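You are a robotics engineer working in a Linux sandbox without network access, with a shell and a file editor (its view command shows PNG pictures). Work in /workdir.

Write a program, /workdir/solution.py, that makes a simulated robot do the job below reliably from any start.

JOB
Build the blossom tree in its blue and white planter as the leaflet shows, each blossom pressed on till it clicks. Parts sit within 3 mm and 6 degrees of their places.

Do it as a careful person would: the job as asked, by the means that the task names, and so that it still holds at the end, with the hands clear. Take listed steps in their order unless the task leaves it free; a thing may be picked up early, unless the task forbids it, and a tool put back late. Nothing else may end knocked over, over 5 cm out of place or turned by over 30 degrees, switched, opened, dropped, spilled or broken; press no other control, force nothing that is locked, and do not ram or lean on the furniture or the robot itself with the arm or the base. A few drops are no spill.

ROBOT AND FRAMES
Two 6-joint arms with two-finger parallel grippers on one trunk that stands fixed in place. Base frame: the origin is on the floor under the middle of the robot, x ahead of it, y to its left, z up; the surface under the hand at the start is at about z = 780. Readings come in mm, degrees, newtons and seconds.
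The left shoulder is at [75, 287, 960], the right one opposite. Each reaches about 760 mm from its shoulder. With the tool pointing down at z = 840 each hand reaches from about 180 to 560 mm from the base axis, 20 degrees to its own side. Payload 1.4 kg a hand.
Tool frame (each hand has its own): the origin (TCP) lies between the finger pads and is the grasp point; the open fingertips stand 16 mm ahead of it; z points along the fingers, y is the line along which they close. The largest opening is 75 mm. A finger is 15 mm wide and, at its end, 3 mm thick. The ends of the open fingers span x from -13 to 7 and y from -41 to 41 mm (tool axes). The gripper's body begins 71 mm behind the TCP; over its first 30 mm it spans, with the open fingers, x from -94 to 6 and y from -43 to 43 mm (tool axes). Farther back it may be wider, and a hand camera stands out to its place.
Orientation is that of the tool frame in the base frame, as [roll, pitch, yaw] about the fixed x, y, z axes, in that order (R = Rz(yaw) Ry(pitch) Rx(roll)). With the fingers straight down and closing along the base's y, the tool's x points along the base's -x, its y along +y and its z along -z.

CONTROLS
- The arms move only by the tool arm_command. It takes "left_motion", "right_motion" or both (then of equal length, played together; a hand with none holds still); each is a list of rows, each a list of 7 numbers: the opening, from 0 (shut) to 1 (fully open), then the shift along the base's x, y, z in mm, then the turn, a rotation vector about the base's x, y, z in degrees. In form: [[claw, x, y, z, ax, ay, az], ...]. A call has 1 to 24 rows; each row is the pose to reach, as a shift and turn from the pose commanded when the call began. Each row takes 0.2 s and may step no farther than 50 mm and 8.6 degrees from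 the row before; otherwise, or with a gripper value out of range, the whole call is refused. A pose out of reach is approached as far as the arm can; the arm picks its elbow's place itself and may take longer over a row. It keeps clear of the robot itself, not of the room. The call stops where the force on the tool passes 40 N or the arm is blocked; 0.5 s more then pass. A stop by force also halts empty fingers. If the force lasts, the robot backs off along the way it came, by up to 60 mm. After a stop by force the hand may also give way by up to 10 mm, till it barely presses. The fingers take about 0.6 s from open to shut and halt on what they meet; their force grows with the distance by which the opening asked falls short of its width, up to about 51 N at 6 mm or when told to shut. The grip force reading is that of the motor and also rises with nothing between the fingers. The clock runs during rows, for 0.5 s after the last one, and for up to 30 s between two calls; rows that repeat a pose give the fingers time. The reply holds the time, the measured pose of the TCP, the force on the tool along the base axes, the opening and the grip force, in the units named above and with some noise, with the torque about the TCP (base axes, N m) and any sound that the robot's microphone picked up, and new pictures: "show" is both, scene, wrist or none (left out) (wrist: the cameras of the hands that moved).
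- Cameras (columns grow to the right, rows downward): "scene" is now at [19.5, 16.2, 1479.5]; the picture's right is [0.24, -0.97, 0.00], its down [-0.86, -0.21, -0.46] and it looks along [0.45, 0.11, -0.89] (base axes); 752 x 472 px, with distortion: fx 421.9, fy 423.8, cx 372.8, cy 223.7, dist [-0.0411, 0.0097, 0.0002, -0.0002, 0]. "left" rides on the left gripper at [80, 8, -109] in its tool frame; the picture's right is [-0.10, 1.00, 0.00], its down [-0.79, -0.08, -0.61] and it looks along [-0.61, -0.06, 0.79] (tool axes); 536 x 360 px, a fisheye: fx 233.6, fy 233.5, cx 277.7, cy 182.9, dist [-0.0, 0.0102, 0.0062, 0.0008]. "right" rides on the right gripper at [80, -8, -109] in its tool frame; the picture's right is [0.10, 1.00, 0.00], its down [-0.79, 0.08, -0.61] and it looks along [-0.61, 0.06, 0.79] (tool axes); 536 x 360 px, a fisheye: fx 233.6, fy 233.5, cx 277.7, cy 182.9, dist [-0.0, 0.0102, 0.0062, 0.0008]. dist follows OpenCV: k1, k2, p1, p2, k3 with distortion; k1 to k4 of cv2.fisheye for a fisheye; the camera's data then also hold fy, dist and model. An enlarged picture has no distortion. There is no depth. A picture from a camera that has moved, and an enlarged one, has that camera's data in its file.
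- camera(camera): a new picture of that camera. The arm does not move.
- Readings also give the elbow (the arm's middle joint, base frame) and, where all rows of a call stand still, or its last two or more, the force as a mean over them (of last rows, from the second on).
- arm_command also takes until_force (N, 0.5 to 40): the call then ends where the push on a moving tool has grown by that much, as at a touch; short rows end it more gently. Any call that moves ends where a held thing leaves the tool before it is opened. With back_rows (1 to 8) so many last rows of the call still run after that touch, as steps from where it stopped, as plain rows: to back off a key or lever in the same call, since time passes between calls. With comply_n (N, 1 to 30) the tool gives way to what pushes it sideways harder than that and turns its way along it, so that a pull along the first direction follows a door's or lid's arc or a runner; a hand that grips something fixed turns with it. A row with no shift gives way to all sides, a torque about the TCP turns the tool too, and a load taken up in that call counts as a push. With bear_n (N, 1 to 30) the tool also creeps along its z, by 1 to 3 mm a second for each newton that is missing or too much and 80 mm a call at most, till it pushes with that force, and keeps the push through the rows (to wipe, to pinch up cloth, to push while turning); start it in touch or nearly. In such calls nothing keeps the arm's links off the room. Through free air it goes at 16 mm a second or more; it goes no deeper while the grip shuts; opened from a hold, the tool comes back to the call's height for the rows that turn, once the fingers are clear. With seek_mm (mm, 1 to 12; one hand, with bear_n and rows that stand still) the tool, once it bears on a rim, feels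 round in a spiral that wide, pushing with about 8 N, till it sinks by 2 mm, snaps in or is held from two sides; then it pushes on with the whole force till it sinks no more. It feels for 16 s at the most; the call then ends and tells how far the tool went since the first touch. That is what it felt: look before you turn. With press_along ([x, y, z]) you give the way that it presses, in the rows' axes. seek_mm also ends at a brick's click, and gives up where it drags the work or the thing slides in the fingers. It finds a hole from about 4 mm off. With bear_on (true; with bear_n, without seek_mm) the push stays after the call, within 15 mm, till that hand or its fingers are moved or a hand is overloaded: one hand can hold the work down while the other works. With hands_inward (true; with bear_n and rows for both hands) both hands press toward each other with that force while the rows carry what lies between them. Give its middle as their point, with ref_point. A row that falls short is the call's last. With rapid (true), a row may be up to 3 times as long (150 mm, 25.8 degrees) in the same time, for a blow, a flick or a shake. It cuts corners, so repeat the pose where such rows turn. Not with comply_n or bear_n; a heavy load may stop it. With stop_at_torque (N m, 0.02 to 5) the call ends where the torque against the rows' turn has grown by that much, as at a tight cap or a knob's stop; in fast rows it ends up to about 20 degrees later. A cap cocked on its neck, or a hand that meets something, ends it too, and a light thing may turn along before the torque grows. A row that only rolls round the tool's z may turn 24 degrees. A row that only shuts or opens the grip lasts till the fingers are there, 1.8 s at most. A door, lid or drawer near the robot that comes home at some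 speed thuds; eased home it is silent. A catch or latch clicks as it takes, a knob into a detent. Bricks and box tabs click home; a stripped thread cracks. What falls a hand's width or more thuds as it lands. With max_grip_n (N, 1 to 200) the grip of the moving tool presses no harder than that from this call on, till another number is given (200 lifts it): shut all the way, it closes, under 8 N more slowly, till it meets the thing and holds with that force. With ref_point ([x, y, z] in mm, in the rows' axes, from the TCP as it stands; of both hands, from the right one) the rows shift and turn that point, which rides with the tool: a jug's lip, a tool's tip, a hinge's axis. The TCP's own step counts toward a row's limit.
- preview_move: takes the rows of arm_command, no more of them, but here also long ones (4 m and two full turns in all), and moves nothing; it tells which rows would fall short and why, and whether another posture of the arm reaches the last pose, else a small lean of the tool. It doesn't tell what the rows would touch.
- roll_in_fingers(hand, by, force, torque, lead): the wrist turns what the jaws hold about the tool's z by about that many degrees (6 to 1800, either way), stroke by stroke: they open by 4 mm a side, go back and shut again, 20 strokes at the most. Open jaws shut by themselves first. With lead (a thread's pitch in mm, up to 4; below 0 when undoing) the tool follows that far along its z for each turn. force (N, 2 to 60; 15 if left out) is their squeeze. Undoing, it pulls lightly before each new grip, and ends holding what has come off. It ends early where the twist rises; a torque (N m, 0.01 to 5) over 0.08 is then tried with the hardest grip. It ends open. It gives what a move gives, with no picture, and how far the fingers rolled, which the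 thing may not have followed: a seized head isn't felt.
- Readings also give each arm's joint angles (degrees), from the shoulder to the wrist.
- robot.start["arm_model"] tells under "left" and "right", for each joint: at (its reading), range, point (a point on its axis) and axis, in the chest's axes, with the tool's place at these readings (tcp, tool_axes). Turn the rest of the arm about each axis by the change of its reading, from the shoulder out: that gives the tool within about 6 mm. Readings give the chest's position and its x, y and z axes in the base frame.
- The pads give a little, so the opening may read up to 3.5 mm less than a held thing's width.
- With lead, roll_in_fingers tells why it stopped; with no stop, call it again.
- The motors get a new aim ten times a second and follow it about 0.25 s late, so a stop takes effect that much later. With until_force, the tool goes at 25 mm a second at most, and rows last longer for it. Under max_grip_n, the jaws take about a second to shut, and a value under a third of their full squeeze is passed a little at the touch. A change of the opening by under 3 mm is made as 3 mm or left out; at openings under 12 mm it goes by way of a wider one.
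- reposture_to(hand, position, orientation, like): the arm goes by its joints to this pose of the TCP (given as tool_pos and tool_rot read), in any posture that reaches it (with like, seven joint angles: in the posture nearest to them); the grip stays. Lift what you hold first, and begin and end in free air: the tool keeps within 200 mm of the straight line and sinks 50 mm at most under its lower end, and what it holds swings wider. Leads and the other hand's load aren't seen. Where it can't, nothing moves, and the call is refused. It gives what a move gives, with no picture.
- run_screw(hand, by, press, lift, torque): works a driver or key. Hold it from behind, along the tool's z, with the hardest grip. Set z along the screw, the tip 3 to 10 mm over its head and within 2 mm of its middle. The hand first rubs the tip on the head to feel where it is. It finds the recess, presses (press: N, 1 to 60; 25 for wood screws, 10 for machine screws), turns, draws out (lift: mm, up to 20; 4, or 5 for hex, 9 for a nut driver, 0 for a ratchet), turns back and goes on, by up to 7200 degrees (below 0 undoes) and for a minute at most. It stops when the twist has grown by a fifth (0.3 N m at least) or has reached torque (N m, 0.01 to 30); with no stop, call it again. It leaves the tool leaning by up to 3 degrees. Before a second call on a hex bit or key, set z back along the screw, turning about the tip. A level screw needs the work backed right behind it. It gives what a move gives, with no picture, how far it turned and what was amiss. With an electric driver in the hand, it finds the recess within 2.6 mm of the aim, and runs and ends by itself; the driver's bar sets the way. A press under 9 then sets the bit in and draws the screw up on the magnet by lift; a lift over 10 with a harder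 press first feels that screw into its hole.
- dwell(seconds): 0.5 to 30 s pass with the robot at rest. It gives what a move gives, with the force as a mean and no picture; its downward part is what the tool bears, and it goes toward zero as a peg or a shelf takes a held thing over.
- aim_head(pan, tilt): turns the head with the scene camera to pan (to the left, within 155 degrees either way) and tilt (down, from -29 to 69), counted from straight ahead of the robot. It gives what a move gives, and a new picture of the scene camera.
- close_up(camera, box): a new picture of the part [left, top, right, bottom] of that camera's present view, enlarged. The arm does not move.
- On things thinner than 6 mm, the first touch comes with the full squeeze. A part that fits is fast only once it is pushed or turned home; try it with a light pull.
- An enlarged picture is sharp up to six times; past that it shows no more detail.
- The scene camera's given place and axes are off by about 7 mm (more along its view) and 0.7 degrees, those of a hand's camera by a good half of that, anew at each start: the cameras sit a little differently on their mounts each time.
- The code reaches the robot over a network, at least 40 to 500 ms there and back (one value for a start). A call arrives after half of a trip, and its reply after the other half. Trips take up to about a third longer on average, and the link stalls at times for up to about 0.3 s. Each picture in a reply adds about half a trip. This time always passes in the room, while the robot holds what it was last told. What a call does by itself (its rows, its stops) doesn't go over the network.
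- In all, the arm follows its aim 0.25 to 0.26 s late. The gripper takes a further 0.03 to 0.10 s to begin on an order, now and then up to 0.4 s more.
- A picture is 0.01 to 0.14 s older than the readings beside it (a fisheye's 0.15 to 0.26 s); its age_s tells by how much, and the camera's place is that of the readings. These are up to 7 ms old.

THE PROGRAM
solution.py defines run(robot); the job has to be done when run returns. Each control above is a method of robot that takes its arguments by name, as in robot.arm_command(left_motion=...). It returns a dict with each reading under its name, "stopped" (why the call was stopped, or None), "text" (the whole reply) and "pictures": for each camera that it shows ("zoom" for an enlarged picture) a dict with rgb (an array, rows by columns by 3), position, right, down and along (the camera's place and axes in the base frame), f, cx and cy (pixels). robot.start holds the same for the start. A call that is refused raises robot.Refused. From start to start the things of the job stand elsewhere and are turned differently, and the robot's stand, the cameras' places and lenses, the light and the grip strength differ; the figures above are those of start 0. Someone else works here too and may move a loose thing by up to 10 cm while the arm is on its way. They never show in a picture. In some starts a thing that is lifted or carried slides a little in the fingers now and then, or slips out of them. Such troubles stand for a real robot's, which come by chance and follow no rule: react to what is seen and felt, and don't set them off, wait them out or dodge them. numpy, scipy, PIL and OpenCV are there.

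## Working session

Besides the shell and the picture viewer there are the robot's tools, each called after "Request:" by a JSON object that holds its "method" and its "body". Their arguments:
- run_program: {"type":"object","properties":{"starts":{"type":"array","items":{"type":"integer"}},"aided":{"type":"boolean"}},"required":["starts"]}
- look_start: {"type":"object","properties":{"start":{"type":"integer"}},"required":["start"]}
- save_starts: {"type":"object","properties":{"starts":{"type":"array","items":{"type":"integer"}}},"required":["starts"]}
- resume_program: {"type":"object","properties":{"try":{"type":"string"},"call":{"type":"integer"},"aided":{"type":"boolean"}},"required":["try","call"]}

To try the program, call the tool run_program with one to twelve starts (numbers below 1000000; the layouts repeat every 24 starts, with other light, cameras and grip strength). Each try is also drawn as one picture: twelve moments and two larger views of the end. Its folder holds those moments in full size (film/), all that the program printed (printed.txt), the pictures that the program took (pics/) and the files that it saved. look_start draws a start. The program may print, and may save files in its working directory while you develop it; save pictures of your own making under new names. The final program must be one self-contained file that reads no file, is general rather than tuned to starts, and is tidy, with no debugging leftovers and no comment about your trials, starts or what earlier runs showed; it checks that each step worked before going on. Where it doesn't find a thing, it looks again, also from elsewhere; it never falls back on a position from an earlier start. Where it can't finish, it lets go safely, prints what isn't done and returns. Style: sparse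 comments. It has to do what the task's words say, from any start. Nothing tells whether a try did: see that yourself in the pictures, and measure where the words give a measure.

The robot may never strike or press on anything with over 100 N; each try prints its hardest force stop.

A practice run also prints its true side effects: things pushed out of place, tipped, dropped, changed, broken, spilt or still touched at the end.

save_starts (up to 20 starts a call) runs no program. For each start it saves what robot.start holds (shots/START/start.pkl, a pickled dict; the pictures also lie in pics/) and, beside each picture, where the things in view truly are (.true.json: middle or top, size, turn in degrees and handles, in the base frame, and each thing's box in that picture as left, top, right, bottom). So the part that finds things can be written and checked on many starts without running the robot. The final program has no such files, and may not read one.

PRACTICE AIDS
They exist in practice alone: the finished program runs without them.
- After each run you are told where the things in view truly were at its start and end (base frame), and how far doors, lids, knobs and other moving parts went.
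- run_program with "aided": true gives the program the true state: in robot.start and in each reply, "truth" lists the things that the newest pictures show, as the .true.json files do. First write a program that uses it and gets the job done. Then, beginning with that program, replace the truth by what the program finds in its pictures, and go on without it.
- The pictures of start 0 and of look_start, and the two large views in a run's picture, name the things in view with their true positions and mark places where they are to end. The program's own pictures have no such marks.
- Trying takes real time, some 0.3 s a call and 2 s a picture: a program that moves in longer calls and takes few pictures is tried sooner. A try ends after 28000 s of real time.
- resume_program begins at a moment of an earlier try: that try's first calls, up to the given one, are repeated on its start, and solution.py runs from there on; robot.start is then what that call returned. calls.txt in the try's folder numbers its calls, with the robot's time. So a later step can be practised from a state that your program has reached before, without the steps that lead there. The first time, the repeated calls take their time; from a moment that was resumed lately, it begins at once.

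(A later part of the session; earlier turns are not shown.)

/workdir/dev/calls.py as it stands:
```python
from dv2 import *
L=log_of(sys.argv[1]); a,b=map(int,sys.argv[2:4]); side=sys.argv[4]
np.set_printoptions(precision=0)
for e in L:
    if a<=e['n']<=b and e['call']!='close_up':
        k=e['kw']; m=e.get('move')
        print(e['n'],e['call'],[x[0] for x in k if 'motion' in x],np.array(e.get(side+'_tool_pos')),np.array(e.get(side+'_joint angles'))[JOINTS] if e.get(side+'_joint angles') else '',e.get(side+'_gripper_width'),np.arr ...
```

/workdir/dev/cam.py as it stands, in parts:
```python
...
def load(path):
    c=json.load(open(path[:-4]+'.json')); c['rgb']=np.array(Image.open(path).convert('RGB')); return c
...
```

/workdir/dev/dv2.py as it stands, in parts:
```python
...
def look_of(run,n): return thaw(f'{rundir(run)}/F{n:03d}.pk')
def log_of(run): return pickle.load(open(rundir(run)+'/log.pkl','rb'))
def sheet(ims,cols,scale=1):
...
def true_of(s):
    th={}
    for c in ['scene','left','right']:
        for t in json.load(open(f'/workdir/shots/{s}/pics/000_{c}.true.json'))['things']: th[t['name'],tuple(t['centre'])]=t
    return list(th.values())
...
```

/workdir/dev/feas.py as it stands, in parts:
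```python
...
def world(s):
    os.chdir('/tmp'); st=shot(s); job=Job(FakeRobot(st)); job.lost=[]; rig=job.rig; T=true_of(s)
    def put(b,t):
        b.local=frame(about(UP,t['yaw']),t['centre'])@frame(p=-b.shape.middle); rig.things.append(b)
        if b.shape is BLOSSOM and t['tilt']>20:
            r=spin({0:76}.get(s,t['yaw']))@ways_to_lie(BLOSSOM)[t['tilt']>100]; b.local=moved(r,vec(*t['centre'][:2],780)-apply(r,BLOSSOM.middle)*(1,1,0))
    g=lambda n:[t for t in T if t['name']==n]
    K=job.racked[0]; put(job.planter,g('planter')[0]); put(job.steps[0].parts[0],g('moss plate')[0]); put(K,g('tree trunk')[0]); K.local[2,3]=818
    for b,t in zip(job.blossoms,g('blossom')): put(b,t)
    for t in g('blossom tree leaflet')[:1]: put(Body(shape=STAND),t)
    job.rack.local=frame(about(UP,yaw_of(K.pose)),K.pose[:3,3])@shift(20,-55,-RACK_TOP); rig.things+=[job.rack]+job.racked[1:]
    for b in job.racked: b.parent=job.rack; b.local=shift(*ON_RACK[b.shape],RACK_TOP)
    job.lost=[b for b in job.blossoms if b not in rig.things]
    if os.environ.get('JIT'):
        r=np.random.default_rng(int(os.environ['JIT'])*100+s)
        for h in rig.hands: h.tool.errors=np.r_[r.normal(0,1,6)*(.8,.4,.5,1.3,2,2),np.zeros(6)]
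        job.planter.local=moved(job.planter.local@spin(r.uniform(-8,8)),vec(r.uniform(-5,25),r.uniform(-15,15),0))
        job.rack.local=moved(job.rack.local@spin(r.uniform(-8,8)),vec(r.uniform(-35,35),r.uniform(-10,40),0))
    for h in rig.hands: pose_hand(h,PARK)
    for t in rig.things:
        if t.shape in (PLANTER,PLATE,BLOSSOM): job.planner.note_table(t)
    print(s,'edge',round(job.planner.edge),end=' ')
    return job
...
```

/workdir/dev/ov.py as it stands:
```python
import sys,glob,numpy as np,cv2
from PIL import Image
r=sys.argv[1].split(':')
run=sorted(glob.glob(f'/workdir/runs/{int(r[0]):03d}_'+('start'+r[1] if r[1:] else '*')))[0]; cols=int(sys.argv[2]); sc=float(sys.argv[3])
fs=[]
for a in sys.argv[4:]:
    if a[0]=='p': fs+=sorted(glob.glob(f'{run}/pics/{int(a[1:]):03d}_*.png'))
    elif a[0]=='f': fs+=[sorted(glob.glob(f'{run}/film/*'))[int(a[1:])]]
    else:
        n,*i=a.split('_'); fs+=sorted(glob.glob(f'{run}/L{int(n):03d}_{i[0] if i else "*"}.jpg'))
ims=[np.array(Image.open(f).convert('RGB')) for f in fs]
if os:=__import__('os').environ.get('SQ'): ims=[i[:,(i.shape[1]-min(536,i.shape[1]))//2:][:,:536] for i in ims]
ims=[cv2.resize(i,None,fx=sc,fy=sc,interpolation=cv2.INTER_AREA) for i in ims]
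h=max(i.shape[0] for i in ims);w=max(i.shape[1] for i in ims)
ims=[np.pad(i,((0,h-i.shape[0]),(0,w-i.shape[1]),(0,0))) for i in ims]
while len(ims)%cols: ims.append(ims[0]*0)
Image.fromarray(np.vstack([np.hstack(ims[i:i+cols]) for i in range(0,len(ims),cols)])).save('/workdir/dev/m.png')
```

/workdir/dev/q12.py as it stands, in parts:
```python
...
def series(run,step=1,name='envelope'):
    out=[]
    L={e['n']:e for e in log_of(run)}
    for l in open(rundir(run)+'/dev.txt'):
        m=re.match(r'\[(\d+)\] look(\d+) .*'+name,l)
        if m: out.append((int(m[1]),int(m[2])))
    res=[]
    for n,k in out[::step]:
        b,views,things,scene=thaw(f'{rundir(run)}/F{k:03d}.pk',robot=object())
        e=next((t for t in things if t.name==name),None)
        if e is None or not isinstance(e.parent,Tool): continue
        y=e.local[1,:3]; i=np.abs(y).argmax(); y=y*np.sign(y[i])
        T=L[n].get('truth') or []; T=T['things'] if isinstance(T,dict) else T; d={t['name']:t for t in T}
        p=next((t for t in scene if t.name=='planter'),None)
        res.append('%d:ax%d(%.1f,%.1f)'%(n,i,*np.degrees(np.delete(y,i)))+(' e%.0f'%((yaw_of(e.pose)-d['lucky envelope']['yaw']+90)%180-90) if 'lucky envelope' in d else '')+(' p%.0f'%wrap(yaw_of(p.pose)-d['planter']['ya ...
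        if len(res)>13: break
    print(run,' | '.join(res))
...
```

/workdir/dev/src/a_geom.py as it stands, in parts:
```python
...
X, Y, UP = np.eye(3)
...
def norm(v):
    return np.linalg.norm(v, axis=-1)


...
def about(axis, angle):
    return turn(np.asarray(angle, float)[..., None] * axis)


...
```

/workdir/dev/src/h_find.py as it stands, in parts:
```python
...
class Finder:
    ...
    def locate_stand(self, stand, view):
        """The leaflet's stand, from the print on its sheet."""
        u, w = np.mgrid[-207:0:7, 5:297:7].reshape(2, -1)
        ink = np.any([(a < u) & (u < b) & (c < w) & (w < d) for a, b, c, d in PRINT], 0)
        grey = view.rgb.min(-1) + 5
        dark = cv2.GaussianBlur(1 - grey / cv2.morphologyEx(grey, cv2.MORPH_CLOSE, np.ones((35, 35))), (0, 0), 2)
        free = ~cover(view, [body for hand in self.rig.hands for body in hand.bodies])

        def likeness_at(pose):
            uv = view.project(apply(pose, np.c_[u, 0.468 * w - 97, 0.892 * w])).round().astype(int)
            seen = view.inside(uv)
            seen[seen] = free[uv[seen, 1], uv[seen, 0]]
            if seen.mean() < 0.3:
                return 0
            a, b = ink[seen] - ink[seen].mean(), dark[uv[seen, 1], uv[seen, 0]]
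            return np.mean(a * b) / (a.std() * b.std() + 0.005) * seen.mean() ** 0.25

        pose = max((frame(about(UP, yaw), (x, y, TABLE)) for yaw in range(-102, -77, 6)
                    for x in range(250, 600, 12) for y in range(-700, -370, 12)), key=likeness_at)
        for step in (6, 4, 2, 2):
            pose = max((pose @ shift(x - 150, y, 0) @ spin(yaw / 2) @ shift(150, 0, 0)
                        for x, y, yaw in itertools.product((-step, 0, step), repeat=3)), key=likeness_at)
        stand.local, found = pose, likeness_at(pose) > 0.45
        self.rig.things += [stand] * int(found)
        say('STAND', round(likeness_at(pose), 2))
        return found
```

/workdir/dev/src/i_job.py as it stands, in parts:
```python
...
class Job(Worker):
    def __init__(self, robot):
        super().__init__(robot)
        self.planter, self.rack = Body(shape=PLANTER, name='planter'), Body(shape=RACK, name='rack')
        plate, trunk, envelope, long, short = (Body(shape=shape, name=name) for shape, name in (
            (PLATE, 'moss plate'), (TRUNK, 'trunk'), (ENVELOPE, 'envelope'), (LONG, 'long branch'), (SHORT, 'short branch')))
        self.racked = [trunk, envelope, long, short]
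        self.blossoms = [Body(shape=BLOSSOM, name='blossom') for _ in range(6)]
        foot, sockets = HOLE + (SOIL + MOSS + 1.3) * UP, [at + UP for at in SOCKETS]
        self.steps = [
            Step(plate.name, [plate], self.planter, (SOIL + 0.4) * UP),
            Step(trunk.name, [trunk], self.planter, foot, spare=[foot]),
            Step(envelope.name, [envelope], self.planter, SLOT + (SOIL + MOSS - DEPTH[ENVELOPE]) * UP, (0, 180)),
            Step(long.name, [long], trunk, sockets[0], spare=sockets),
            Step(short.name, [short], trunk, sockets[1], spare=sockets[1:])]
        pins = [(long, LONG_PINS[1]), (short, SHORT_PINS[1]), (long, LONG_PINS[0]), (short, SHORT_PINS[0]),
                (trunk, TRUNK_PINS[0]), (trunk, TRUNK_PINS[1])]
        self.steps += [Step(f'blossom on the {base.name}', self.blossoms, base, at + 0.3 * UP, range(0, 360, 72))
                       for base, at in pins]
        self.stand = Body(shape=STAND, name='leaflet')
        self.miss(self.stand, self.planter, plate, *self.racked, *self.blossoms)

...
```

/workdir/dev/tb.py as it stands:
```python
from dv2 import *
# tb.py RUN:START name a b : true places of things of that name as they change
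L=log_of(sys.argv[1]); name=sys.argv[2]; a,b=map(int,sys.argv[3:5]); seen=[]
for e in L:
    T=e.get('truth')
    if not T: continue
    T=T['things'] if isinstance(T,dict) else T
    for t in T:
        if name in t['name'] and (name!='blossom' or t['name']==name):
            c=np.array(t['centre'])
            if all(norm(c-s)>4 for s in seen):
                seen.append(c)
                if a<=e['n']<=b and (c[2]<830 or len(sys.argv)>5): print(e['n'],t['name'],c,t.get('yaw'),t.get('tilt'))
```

```bash
cd /workdir/dev; sed -i 's/likeness_at(pose) > 0.45/likeness_at(pose) > 0.48/' src/h_find.py; cat > mv.py <<'E'
from dv2 import *
# mv.py RUN : bystanders that moved
for d in sorted(glob.glob('/workdir/runs/%03d_*'%int(sys.argv[1]))):
    L=pickle.load(open(d+'/log.pkl','rb')); seen={}; out=[]
    for e in L:
        for t in e.get('truth') or []:
            n=t['name']
            if n in ('blossom','moss plate','tree trunk','lucky envelope','long branch','short branch'): continue
            c=np.array(t['centre'],float); S=seen.setdefault(n,[])
            i=min(range(len(S)),key=lambda i:norm(S[i]-c),default=None)
            if i is None or (norm(S[i]-c)>60 and n in('parcel','bead pouch','bead cup','cup')): S.append(c)
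            elif norm(S[i]-c)>2.5:
                out.append('%s@%d%s'%(n[-7:],e['n'],(c-S[i]).round().astype(int).tolist())); S[i]=c
    print(d[-12:],' '.join(out)[:330].replace(', ',','))
E
python3 mv.py 35; python3 mv.py 37
```

```text
/035_start28 m mould@91[0,75,0] m mould@92[0,-75,0] m mould@92[0,75,0] m mould@93[0,-75,0] m mould@93[0,75,0] m mould@94[0,-75,0] m mould@94[0,75,0] m mould@95[0,-75,0] m mould@95[0,75,0] m mould@96[0,-75,0] m mould@96[0,75,0] m mould@97[0,-75,0] m mould@97[0,75,0] m mould@98[0,-75,0] m mould@98[0,75,0] m mould@
/035_start30 m mould@80[0,75,0] m mould@80[0,-75,0] m mould@81[0,75,0] m mould@81[0,-75,0] m mould@82[0,75,0] m mould@82[0,-75,0] m mould@83[0,75,0] m mould@83[0,-75,0] m mould@84[0,75,0] m mould@84[0,-75,0] m mould@85[0,75,0] m mould@85[0,-75,0] m mould@86[0,75,0] m mould@86[0,-75,0] m mould@87[0,75,0] m mould@
/035_start31 m mould@71[0,75,0] m mould@71[0,-75,0] m mould@72[0,75,0] m mould@72[0,-75,0] m mould@73[0,75,0] m mould@73[0,-75,0] m mould@74[0,75,0] m mould@74[0,-75,0] m mould@75[0,75,0] m mould@75[0,-75,0] m mould@76[0,75,0] m mould@76[0,-75,0] m mould@77[0,75,0] m mould@77[0,-75,0] m mould@78[0,75,0] m mould@
/035_start33 m mould@108[0,75,0] m mould@108[0,-75,0] m mould@109[0,75,0] m mould@109[0,-75,0] m mould@110[0,75,0] m mould@110[0,-75,0] m mould@111[0,75,0] m mould@111[0,-75,0] m mould@112[0,75,0] m mould@112[0,-75,0] m mould@113[0,75,0] m mould@113[0,-75,0] m mould@114[0,75,0] m mould@114[0,-75,0] m mould@115[0,
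/035_start35 m mould@71[0,75,0] m mould@72[0,-75,0] m mould@72[0,75,0] m mould@73[0,-75,0] m mould@73[0,75,0] m mould@74[0,-75,0] m mould@74[0,75,0] m mould@75[0,-75,0] m mould@75[0,75,0] m mould@76[0,-75,0] m mould@76[0,75,0] m mould@77[0,-75,0] m mould@77[0,75,0] m mould@78[0,-75,0] m mould@78[0,75,0] m mould@
/035_start36 parcel@77[3,0,0] m mould@93[0,75,0] m mould@94[0,-75,0] m mould@94[0,75,0] m mould@95[0,-75,0] m mould@95[0,75,0] m mould@96[0,-75,0] m mould@96[0,75,0] m mould@97[0,-75,0] m mould@97[0,75,0] m mould@98[0,-75,0] m mould@98[0,75,0] m mould@99[0,-75,0] m mould@99[0,75,0] m mould@100[0,-75,0] m mould@1
/035_start37 m mould@85[0,-75,0] m mould@86[0,75,0] m mould@86[0,-75,0] m mould@87[0,75,0] m mould@87[0,-75,0] m mould@88[0,75,0] m mould@89[0,-75,0] m mould@89[0,75,0] m mould@90[0,-75,0] m mould@90[0,75,0] m mould@91[0,-75,0] m mould@91[0,75,0] m mould@92[0,-75,0] m mould@92[0,75,0] m mould@93[0,-75,0] m mould
/035_start40 m mould@99[0,75,0] m mould@100[0,-75,0] m mould@100[0,75,0] m mould@101[0,-75,0] m mould@101[0,75,0] m mould@102[0,-75,0] m mould@102[0,75,0] m mould@103[0,-75,0] m mould@103[0,75,0] m mould@104[0,-75,0] m mould@104[0,75,0] m mould@105[0,-75,0] m mould@105[0,75,0] m mould@106[0,-75,0] m mould@106[0,7
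/035_start41 m mould@93[0,75,0] m mould@93[0,-75,0] m mould@94[0,75,0] m mould@94[0,-75,0] m mould@95[0,75,0] m mould@95[0,-75,0] m mould@96[0,75,0] m mould@96[0,-75,0] m mould@97[0,75,0] m mould@97[0,-75,0] m mould@98[0,75,0] m mould@98[0,-75,0] m mould@99[0,75,0] m mould@99[0,-75,0] m mould@100[0,75,0] m mould
/035_start42 m mould@65[0,-75,0] m mould@66[0,75,0] m mould@66[0,-75,0] m mould@67[0,75,0] m mould@67[0,-75,0] m mould@68[0,75,0] m mould@68[0,-75,0] m mould@69[0,75,0] m mould@69[0,-75,0] m mould@70[0,75,0] m mould@70[0,-75,0] m mould@71[0,75,0] m mould@71[0,-75,0] m mould@72[0,75,0] m mould@72[0,-75,0] m mould
/035_start44 m mould@4[0,-75,0] m mould@5[0,75,0] m mould@5[0,-75,0] m mould@6[0,75,0] m mould@6[0,-75,0] m mould@7[0,75,0] m mould@7[0,-75,0] m mould@8[0,75,0] m mould@8[0,-75,0] m mould@9[0,75,0] m mould@9[0,-75,0] m mould@10[0,75,0] m mould@10[0,-75,0] m mould@11[0,75,0] m mould@11[0,-75,0] m mould@12[0,75,
/035_start47 m mould@118[0,-75,0] m mould@119[0,75,0] m mould@119[0,-75,0] m mould@120[0,75,0] m mould@120[0,-75,0] m mould@121[0,75,0] m mould@121[0,-75,0] m mould@122[0,75,0] m mould@122[0,-75,0] m mould@123[0,75,0] m mould@123[0,-75,0] m mould@124[0,75,0] m mould@124[0,-75,0] m mould@125[0,75,0] m mould@125[0,
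/037_start24 m mould@59[0,75,0] m mould@60[0,-75,0] m mould@60[0,75,0] m mould@61[0,-75,0] m mould@61[0,75,0] m mould@62[0,-75,0] m mould@62[0,75,0] m mould@63[0,-75,0] m mould@63[0,75,0] m mould@64[0,-75,0] m mould@64[0,75,0] m mould@65[0,-75,0] m mould@65[0,75,0] m mould@66[0,-75,0] m mould@66[0,75,0] m mould@
/037_start25 m mould@57[0,-75,0] m mould@58[0,75,0] m mould@58[0,-75,0] m mould@59[0,75,0] m mould@59[0,-75,0] m mould@60[0,75,0] m mould@60[0,-75,0] m mould@61[0,75,0] m mould@61[0,-75,0] m mould@62[0,75,0] m mould@62[0,-75,0] m mould@63[0,75,0] m mould@63[0,-75,0] m mould@64[0,75,0] m mould@64[0,-75,0] m mould
/037_start26 m mould@67[0,75,0] m mould@68[0,-75,0] m mould@68[0,75,0] m mould@69[0,-75,0] m mould@69[0,75,0] m mould@70[0,-75,0] m mould@70[0,75,0] m mould@71[0,-75,0] m mould@71[0,75,0] m mould@72[0,-75,0] m mould@72[0,75,0] m mould@73[0,-75,0] m mould@73[0,75,0] m mould@74[0,-75,0] m mould@74[0,75,0] m mould@
/037_start27 m mould@70[0,75,0] m mould@70[0,-75,0] m mould@71[0,75,0] m mould@71[0,-75,0] m mould@72[0,75,0] m mould@72[0,-75,0] m mould@73[0,75,0] m mould@73[0,-75,0] m mould@74[0,75,0] m mould@74[0,-75,0] m mould@75[0,75,0] m mould@75[0,-75,0] m mould@76[0,75,0] m mould@76[0,-75,0] m mould@77[0,75,0] m mould@
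/037_start29 m mould@70[0,75,0] m mould@71[0,-75,0] m mould@71[0,75,0] m mould@72[0,-75,0] m mould@72[0,75,0] m mould@73[0,-75,0] m mould@73[0,75,0] m mould@74[0,-75,0] m mould@74[0,75,0] m mould@75[0,-75,0] m mould@101[0,75,0] m mould@102[0,-75,0] m mould@102[0,75,0] m mould@103[0,-75,0] m mould@103[0,75,0] m m
/037_start32 m mould@57[0,-75,0] m mould@58[0,75,0] m mould@58[0,-75,0] m mould@59[0,75,0] m mould@59[0,-75,0] m mould@60[0,75,0] m mould@60[0,-75,0] m mould@61[0,75,0] m mould@61[0,-75,0] m mould@62[0,75,0] m mould@62[0,-75,0] m mould@63[0,75,0] m mould@63[0,-75,0] m mould@64[0,75,0] m mould@64[0,-75,0] m mould
/037_start34 m mould@118[0,75,0] m mould@119[0,-75,0] m mould@119[0,75,0] m mould@120[0,-75,0] m mould@120[0,75,0] m mould@121[0,-75,0] m mould@121[0,75,0] m mould@122[0,-75,0] m mould@122[0,75,0] m mould@123[0,-75,0] m mould@123[0,75,0] m mould@124[0,-75,0] m mould@124[0,75,0] m mould@125[0,-75,0] m mould@125[0,
/037_start38 m mould@62[0,75,0] m mould@62[0,-75,0] m mould@63[0,75,0] m mould@63[0,-75,0] m mould@64[0,75,0] m mould@64[0,-75,0] m mould@65[0,75,0] m mould@65[0,-75,0] m mould@66[0,75,0] m mould@66[0,-75,0] m mould@67[0,75,0] m mould@67[0,-75,0] m mould@68[0,75,0] m mould@68[0,-75,0] m mould@69[0,75,0] m mould@
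/037_start39 m mould@52[0,75,0] m mould@53[0,-75,0] m mould@53[0,75,0] m mould@54[0,-75,0] m mould@54[0,75,0] m mould@55[0,-75,0] m mould@56[0,75,0] m mould@56[0,-75,0] m mould@57[0,75,0] m mould@57[0,-75,0] m mould@58[0,75,0] m mould@58[0,-75,0] m mould@59[0,75,0] m mould@59[0,-75,0] m mould@60[0,75,0] m mould@
/037_start43 m mould@73[0,-75,0] m mould@74[0,75,0] m mould@74[0,-75,0] m mould@75[0,75,0] m mould@75[0,-75,0] m mould@76[0,75,0] m mould@77[0,-75,0] m mould@77[0,75,0] m mould@78[0,-75,0] m mould@78[0,75,0] m mould@79[0,-75,0] m mould@79[0,75,0] m mould@80[0,-75,0] m mould@80[0,75,0] m mould@81[0,-75,0] m mould
/037_start45 m mould@227[0,75,0] m mould@228[0,-75,0] m mould@228[0,75,0] m mould@229[0,-75,0] m mould@229[0,75,0] m mould@230[0,-75,0] m mould@230[0,75,0] m mould@231[0,-75,0] m mould@231[0,75,0] m mould@232[0,-75,0] m mould@232[0,75,0] m mould@233[0,-75,0] m mould@233[0,75,0] m mould@234[0,-75,0] m mould@234[0,
/037_start46 m mould@59[0,75,0] m mould@60[0,-75,0] m mould@60[0,75,0] m mould@61[0,-75,0] m mould@61[0,75,0] m mould@62[0,-75,0] m mould@62[0,75,0] m mould@63[0,-75,0] m mould@63[0,75,0] m mould@64[0,-75,0] m mould@64[0,75,0] m mould@65[0,-75,0] m mould@65[0,75,0] m mould@66[0,-75,0] m mould@66[0,75,0] m mould@
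```

```bash
cd /workdir/dev; sed -i "s/n in('parcel','bead pouch','bead cup','cup')/n not in('planter','branch rack','blossom tree leaflet','blossom board')/; s/\[:330\]/[:200]/" mv.py; (python3 mv.py 35; python3 mv.py 37) | awk 'NF>1'
```

```text
/035_start30 m board@530[1,-3,0]
/035_start36 parcel@77[3,0,0]
/035_start40 parcel@591[12,9,0] planter@792[-4,2,0] planter@794[-11,4,0]
/037_start25 leaflet@1302[2,-6,0] leaflet@1358[-11,16,0] leaflet@1504[7,3,0] d pouch@1634[10,5,0] leaflet@1634[6,-1,0]
/037_start32 m board@479[2,-2,0] m board@499[2,-3,0] m board@508[3,-3,0] m board@539[2,-3,0] m board@551[2,-2,0] m board@594[2,-2,0] m board@611[2,-2,0] leaflet@625[0,-3,0]
/037_start34 m board@182[10,22,0] m board@183[14,33,0] m board@207[0,3,0] m board@254[1,3,0] leaflet@275[36,90,0] d pouch@355[36,1,0] m board@454[6,18,0] leaflet@489[1,21,0] d pouch@493[2,7,0] le
/037_start46 ch rack@219[-3,0,3] ch rack@220[-4,0,-3]
```

```bash
cd /workdir/dev; grep -E "^\[(1[5-8][0-9])\]" ../runs/037_start34/dev.txt | grep -v look | cut -c1-120 | head -12; python3 calls.py 37:34 178 184 right; python3 tb.py 37:34 leaflet 0 300 1; echo; grep -E "^\[(4[6-9][0-9]|5[0-9][0-9]|6[0-5][0-9])\]" ../runs/037_start32/dev.txt | grep -E "PLAN|TROUB|DISL|FOUND|grasp|width" | cut -c1-100 | awk '/grasp/{g=$0; next} {if(g)print g; g=""; print}' | head -50
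```

```text
[151] hover [-0.33  0.28] [ 0.37 -0.24] 3.8
[152] PECK [ 1.39  1.11 -5.51] [ 1.1 -0.6  0.3]
[154] seen [ 1.21  1.12 -5.09] [0.78 1.14 0.03]
[158] sunk [-0.38  0.32  0.38 -0.29 -0.11  0.3 ] [ 0.6 -0.6 -0.8]
[162] left [ 0.23  0.24 -0.09 -0.67  0.16  0.22]
[162] CHECKPOINT 162
[162] CHECKPOINT 162
[162] PLAN envelope left 1.6 28 [ 0.   -2.78 57.79] [ 0.    0.09 -1.  ] goal
[170] grasp err [-0.2   0.34 -0.4 ]
[171] width 27.5 28
[174] lifted 11 1.9 27.5 burden 0.8
[175] lifted 34.0 1.5 27.5 burden 0.4
179 arm_command ['l'] [ 357. -409. 1123.] [-20. -20. 100.  50.  90.   0.] 45.0 [-0.  0.  0.] goal [22. 50. 48. 78. 89. 29.] 
182 arm_command ['r'] [ 443. -130.  951.] [ 11.   4. 126.   5.  43. -72.] 45.0 [-2. -2.  4.] goal  
183 arm_command ['r'] [426. -87. 942.] [ 15.   6. 130.  -3.  36. -84.] 45.0 [-4. -1.  2.] goal [ 15.   7. 130.  -1.  34. -84.] 
184 arm_command ['l'] [425. -87. 942.] [ 15.   6. 130.  -2.  36. -84.] 45.0 [-3. -0.  2.] goal [23. 50. 50. 76. 89. 30.] 
1 blossom tree leaflet [ 399. -515.  913.] -86.0 0
275 blossom tree leaflet [ 435. -425.  913.] -102.0 0

[460] grasp err [-0.36  0.41 -0.2 ]
[465] PLAN blossom left 2.3 31 [ 7.95  2.58 19.39] [-0.75 -0.25 -0.61] goal
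[481] grasp err [-1.5   6.09 -4.6 ]
[481] TROUBLE the left hand does not get to the blossom
[484] PLAN blossom left 2.4 31 [ 8.64  2.81 17.1 ] [-0.88 -0.29 -0.38] goal
[490] grasp err [-1.56  7.06 -5.35]
[490] TROUBLE the left hand does not get to the blossom
[493] PLAN blossom left 3.4 31 [ 8.76  2.85 15.9 ] [-0.92 -0.3  -0.26] goal
[499] grasp err [-1.26  7.1  -5.35]
[499] TROUBLE the left hand does not get to the blossom
[502] PLAN blossom left 3.6 32 [ 6.29  4.57 20.45] [-0.57 -0.42 -0.71] goal
[508] grasp err [-2.83  9.17 -5.35]
[508] TROUBLE the left hand does not get to the blossom
[511] PLAN blossom right 3.6 32 [ 4.    2.91 23.28] [-0.57 -0.42 -0.71] goal
[526] grasp err [-1.74 -5.54 -3.73]
[526] TROUBLE the right hand does not get to the blossom
[529] PLAN blossom left 3.7 32 [ 4.    2.91 23.28] [-0.57 -0.42 -0.71] goal
[540] grasp err [ 2.23 -8.83 -4.02]
[540] TROUBLE the left hand does not get to the blossom
[543] PLAN blossom left 3.7 31 [ 8.76  2.85 15.9 ] [-0.92 -0.3  -0.26] goal
[552] grasp err [-2.05  5.84 -5.22]
[552] TROUBLE the left hand does not get to the blossom
[555] PLAN blossom left 3.8 31 [ 8.76  2.85 15.9 ] [-0.92 -0.3  -0.26] goal
[562] grasp err [-1.61  7.04 -4.92]
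[562] TROUBLE the left hand does not get to the blossom
[565] PLAN blossom right 4.0 32 [ 4.    2.91 23.28] [-0.57 -0.42 -0.71] goal
[581] grasp err [-2.03 -5.77 -3.91]
[581] TROUBLE the right hand does not get to the blossom
[584] PLAN blossom left 4.5 32 [ 4.    2.91 23.28] [-0.57 -0.42 -0.71] goal
[595] grasp err [ 2.12 -8.16 -4.85]
[595] TROUBLE the left hand does not get to the blossom
[598] PLAN blossom right 4.8 31 [ 2.63  0.86 24.29] [-0.48 -0.15 -0.87] STOP
[613] grasp err [-4.1  -3.43 -2.03]
[613] TROUBLE the right hand does not get to the blossom
[616] PLAN blossom left 4.6 32 [ 7.11  5.17 18.27] [-0.7  -0.51 -0.5 ] goal
[625] grasp err [-3.37 11.47 -3.91]
[625] TROUBLE the left hand does not get to the blossom
[628] PLAN blossom left 5.4 32 [ 4.    2.91 23.28] [-0.57 -0.42 -0.71] goal
[633] TROUBLE the left arm cannot reach that far
[635] PLAN blossom right 3.4 32 [ 4.    2.91 23.28] [-0.57 -0.42 -0.71] goal
[645] grasp err [-0.61 -0.53  0.22]
[646] width 29.6 32
```

```bash
cd /workdir/dev; grep -E "PLAN blossom|DISL|TROUBLE|ASIDE" ../runs/034_start8/dev.txt | cut -c1-100; python3 - <<'E'
from dv2 import *
for s in (0,8,21,22,19):
    T=true_of(s); b=next((t for t in T if t['name']=='blossom board'),None)
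    for t in T:
        if t['name']=='blossom' and t['tilt']>3: print(s,t['centre'],t['tilt'],(about(UP,-b['yaw'])@(np.array(t['centre'])-b['centre'])).round(),b['size'])
near=[]
for s in range(24):
    T=true_of(s); b=next((t for t in T if t['name']=='blossom board'),None)
    if not b: continue
    for t in T:
        if t['name']=='blossom' and t['centre'][2]<795:
            l=np.abs(about(UP,-b['yaw'])@(np.array(t['centre'])-b['centre']))[:2]-np.array(b['size'][:2])/2
            d=norm(np.maximum(l,0))
            if d<35: near.append((s,round(d)))
print(near)
E
n=$(grep -E "^\[47[0-9]\] look" ../runs/037_start32/dev.txt | head -1 | grep -o "look[0-9]*" | sed s/look//); m=$(grep -E "^\[64[0-4]\] look" ../runs/037_start32/dev.txt | head -1 | grep -o "look[0-9]*" | sed s/look//); SQ=1 python3 ov.py 37:32 3 0.9 $n $m
```

```text
[21] TROUBLE the moss plate is not where it was expected
[255] PLAN blossom left 0.1 31 [ 0.    5.29 23.05] [-0.   -0.38 -0.92] goal
[302] PLAN blossom right 0.0 31 [-5.03  1.64 23.05] [ 0.36 -0.12 -0.92] goal
[352] PLAN blossom left 0.5 31 [ 0.    4.26 23.68] [-0.   -0.26 -0.97] goal
[414] PLAN blossom right 0.3 31 [-5.03 -1.64 23.05] [ 0.36  0.12 -0.92] goal
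[461] PLAN blossom right 1.3 31 [-3.66 -5.04 22.29] [ 0.29  0.4  -0.87] goal
[496] PLAN blossom right 5.9 32 [ 6.79 -0.   21.73] [-0.87  0.   -0.5 ] STOP
[520] PLAN blossom left 1.6 31 [ 6.72 -2.18 21.42] [-0.58  0.19 -0.79] goal
0 [328.0, -301.0, 791.0] 55 [ 72. -37.   5.] [120.0, 180.0, 13.0]
8 [289.0, -293.0, 791.0] 54 [  38. -106.    5.] [120.0, 180.0, 13.0]
21 [543.0, -321.0, 792.0] 57 [66. 98.  6.] [120.0, 180.0, 13.0]
22 [452.0, -237.0, 791.0] 55 [77. 92.  5.] [120.0, 180.0, 13.0]
19 [292.0, -123.0, 790.0] 180 [-121.  -33.    4.] [120.0, 180.0, 13.0]
[(0, 12), (2, 34), (5, 29), (6, 20), (8, 32), (8, 16), (11, 22), (12, 29), (13, 35), (16, 31), (20, 33), (20, 18), (21, 21), (21, 10), (22, 17), (22, 20)]
```

View /workdir/dev/m.png

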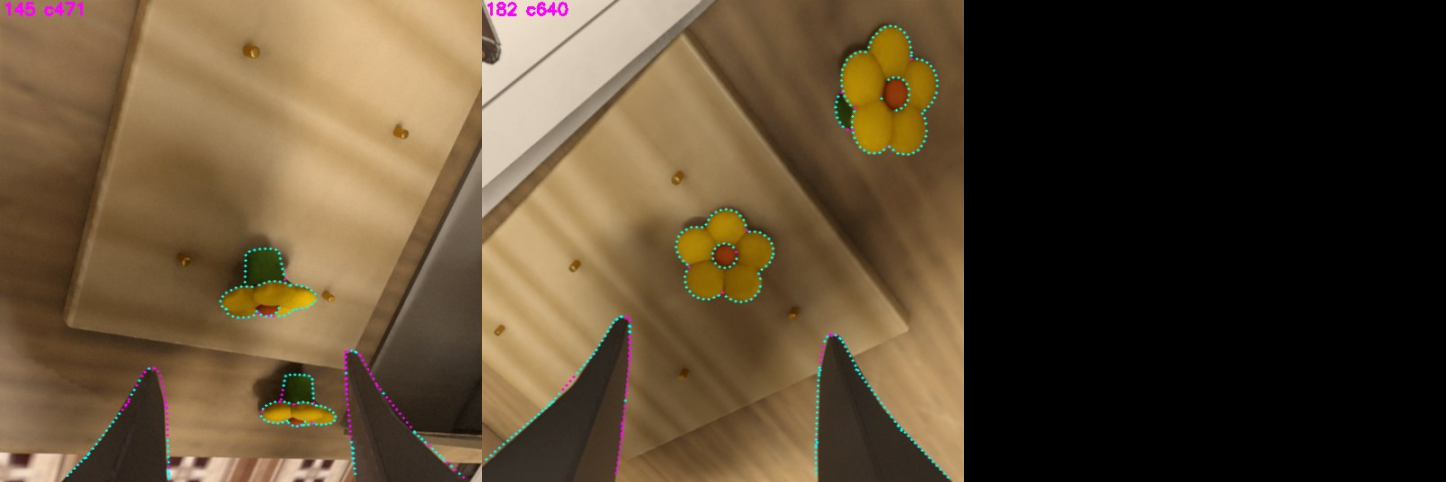

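```bash
cd /workdir/dev; grep -E "^\[(39[0-9]|40[0-9]|41[0-9])\]" ../runs/037_start32/dev.txt | cut -c1-130 | head -24; python3 - <<'E'
from dv2 import *
for r,a,b in (('37:32',395,408),):
  for e in log_of(r):
    if a<=e['n']<=b:
        print(e['n'],e['call'],e.get('right_gripper_width'),e.get('left_gripper_width'),e['stopped'],[(t['centre'],t['tilt']) for t in e.get('truth') or [] if t['name']=='blossom' and abs(t['centre'][0]-400)<70 and t['centre'][1]<-200])
E
```

```text
[392] look119 0.5s trunk:0.98(0.0,0.1) long branch:0.88(0.0,0.0) blossom:0.95(0.1,0.2) blossom:0.93(0.0,0.1) finger:0.94 finger:0.
[393] grasp err [ 0.11 -0.77  0.42]
[394] HEARD heard: snap
[394] squeezed 12 30.3 [0.4 0.7 0.3]
[398] look120 0.6s planter:1.00(0.1,0.0) moss plate:0.98(0.1,0.1) trunk:0.98(0.1,0.1) long branch:0.87(0.1,0.9) blossom:0.94(1.1,0
[398] left [-72.27  -0.32  36.64] 0.41020976870403575
[398] CHECKPOINT 398
[398] PLAN blossom right 0.2 31 [-3.11  4.28 23.05] [ 0.22 -0.31 -0.92] goal
[403] look121 0.5s blossom:0.94(1.6,0.2) finger:0.97 finger:0.90 blossom:0.83(0.1,0.1)
[406] look122 0.4s blossom:0.00(0.1,0.0) finger:0.83 finger:0.83
[406] look123 0.4s blossom:0.00(0.1,0.0) finger:0.83 finger:0.83
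[406] look124 0.4s blossom:0.00(0.1,0.0) finger:0.83 finger:0.83
[406] TROUBLE the blossom is not where it was expected
[409] CHECKPOINT 409
[413] look125 0.1s blossom:0.94(4.2,15.6)
[413] look126 0.1s blossom:0.94(4.4,16.8)
[413] look127 0.1s blossom:0.79(10.1,36.6)
[413] look128 0.1s blossom:0.42(0.8,6.4)
[413] look129 0.1s blossom:0.45(2.1,2.8)
[413] FOUND blossom bloss(11,1,-3|1,54/54)
[413] PLAN blossom right 0.8 31 [-5.03 -1.64 23.05] [ 0.36  0.12 -0.92] goal
[417] look130 1.0s planter:0.95(0.1,0.2) moss plate:0.90(0.2,0.2) blossom:0.93(0.1,0.1) finger:0.61 finger:0.62 trunk:0.96(0.1,0.3
395 arm_command 44.9 48.3 None [([415.0, -255.0, 798.0], 0)]
396 arm_command 44.9 48.3 None [([415.0, -255.0, 798.0], 0)]
397 close_up None None None [([415.0, -255.0, 798.0], 0)]
398 close_up None None None [([415.0, -255.0, 798.0], 0)]
399 arm_command 44.9 48.3 None [([415.0, -255.0, 798.0], 0)]
400 arm_command 44.9 48.3 None [([415.0, -255.0, 798.0], 0)]
401 arm_command 47.9 48.3 None [([415.0, -255.0, 798.0], 0)]
402 close_up None None None [([415.0, -255.0, 798.0], 0)]
403 close_up None None None [([415.0, -255.0, 798.0], 0)]
404 arm_command 47.9 48.3 None [([336.0, -251.0, 799.0], 54)]
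405 close_up None None None [([336.0, -251.0, 799.0], 54)]
406 close_up None None None [([336.0, -251.0, 799.0], 54)]
407 arm_command 47.9 48.3 None [([336.0, -251.0, 799.0], 54)]
408 arm_command 47.9 48.3 None [([336.0, -251.0, 799.0], 54)]
```

```bash
cd /workdir/dev; ls; wc -l src/*; ls /workdir/runs | tail -15; cat mk2.sh
```

```text
ba.py
calls.py
cam.py
dv.py
dv2.py
e1.py
e2.py
e3.py
e4.py
e5.py
e6.py
e7.py
ed.py
feas.py
ff.sh
fit1.pkl
fit2.pkl
fit5.pkl
fitf.pkl
kin.py
leaf.png
leaf.py
leafacc.npy
lg.sh
lib0.py
m.png
m1.png
mc.py
mk.sh
mk2.sh
mont.py
mv.py
old
ov.py
p1.py
p2.py
p3.py
p4.py
p5.py
p6.py
p7.py
pics.pkl
q1.py
q10.py
q11.py
q12.py
q13.py
q14.py
q15.py
q15b.py
q16.py
q17.py
q2.py
q3.py
q4.py
q5.py
q6.py
q7.py
q8.py
q9.py
rect.py
rg.sh
shapes0.py
src
st.py
t1.py
t2.py
t3.py
t4.py
t5.py
t6.py
t7.py
t8.py
t9.py
tb.py
tr.py
u1.py
u2.py
u3.py
u4.py
u5.py
u6.py
u7.py
u8.py
u9.py
v1.py
w1.py
w2.py
w3.py
w4.py
x0.py
x1.py
x2.py
x3.py
x4.py
x5.py
x6.py
x7.py
x8.py
y1.py
y2.py
y3.py
y4.py
y5.py
y6.py
z1.py
z2.py
z3.py
z4.py
z5.py
z6.py
z7.py
   188 src/a_geom.py
    94 src/b_parts.py
   244 src/c_vision.py
    73 src/d_arm.py
   157 src/e_belief.py
   265 src/f_rig.py
   419 src/g_plan.py
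   223 src/h_find.py
   718 src/i_job.py
   108 src/z_dev.py
  2489 total
035_start44
035_start47
036_start40
037_start24
037_start25
037_start26
037_start27
037_start29
037_start32
037_start34
037_start38
037_start39
037_start43
037_start45
037_start46
#!/bin/bash
# mk2.sh [experiment.py] : dev build ; mk2.sh final : clean build
cd /workdir/dev
if [ "$1" = final ]; then cat src/[a-y]_*.py > ../solution.py; else cat src/[a-z]_*.py $1 > ../solution.py; fi
python3 -m py_compile ../solution.py
```

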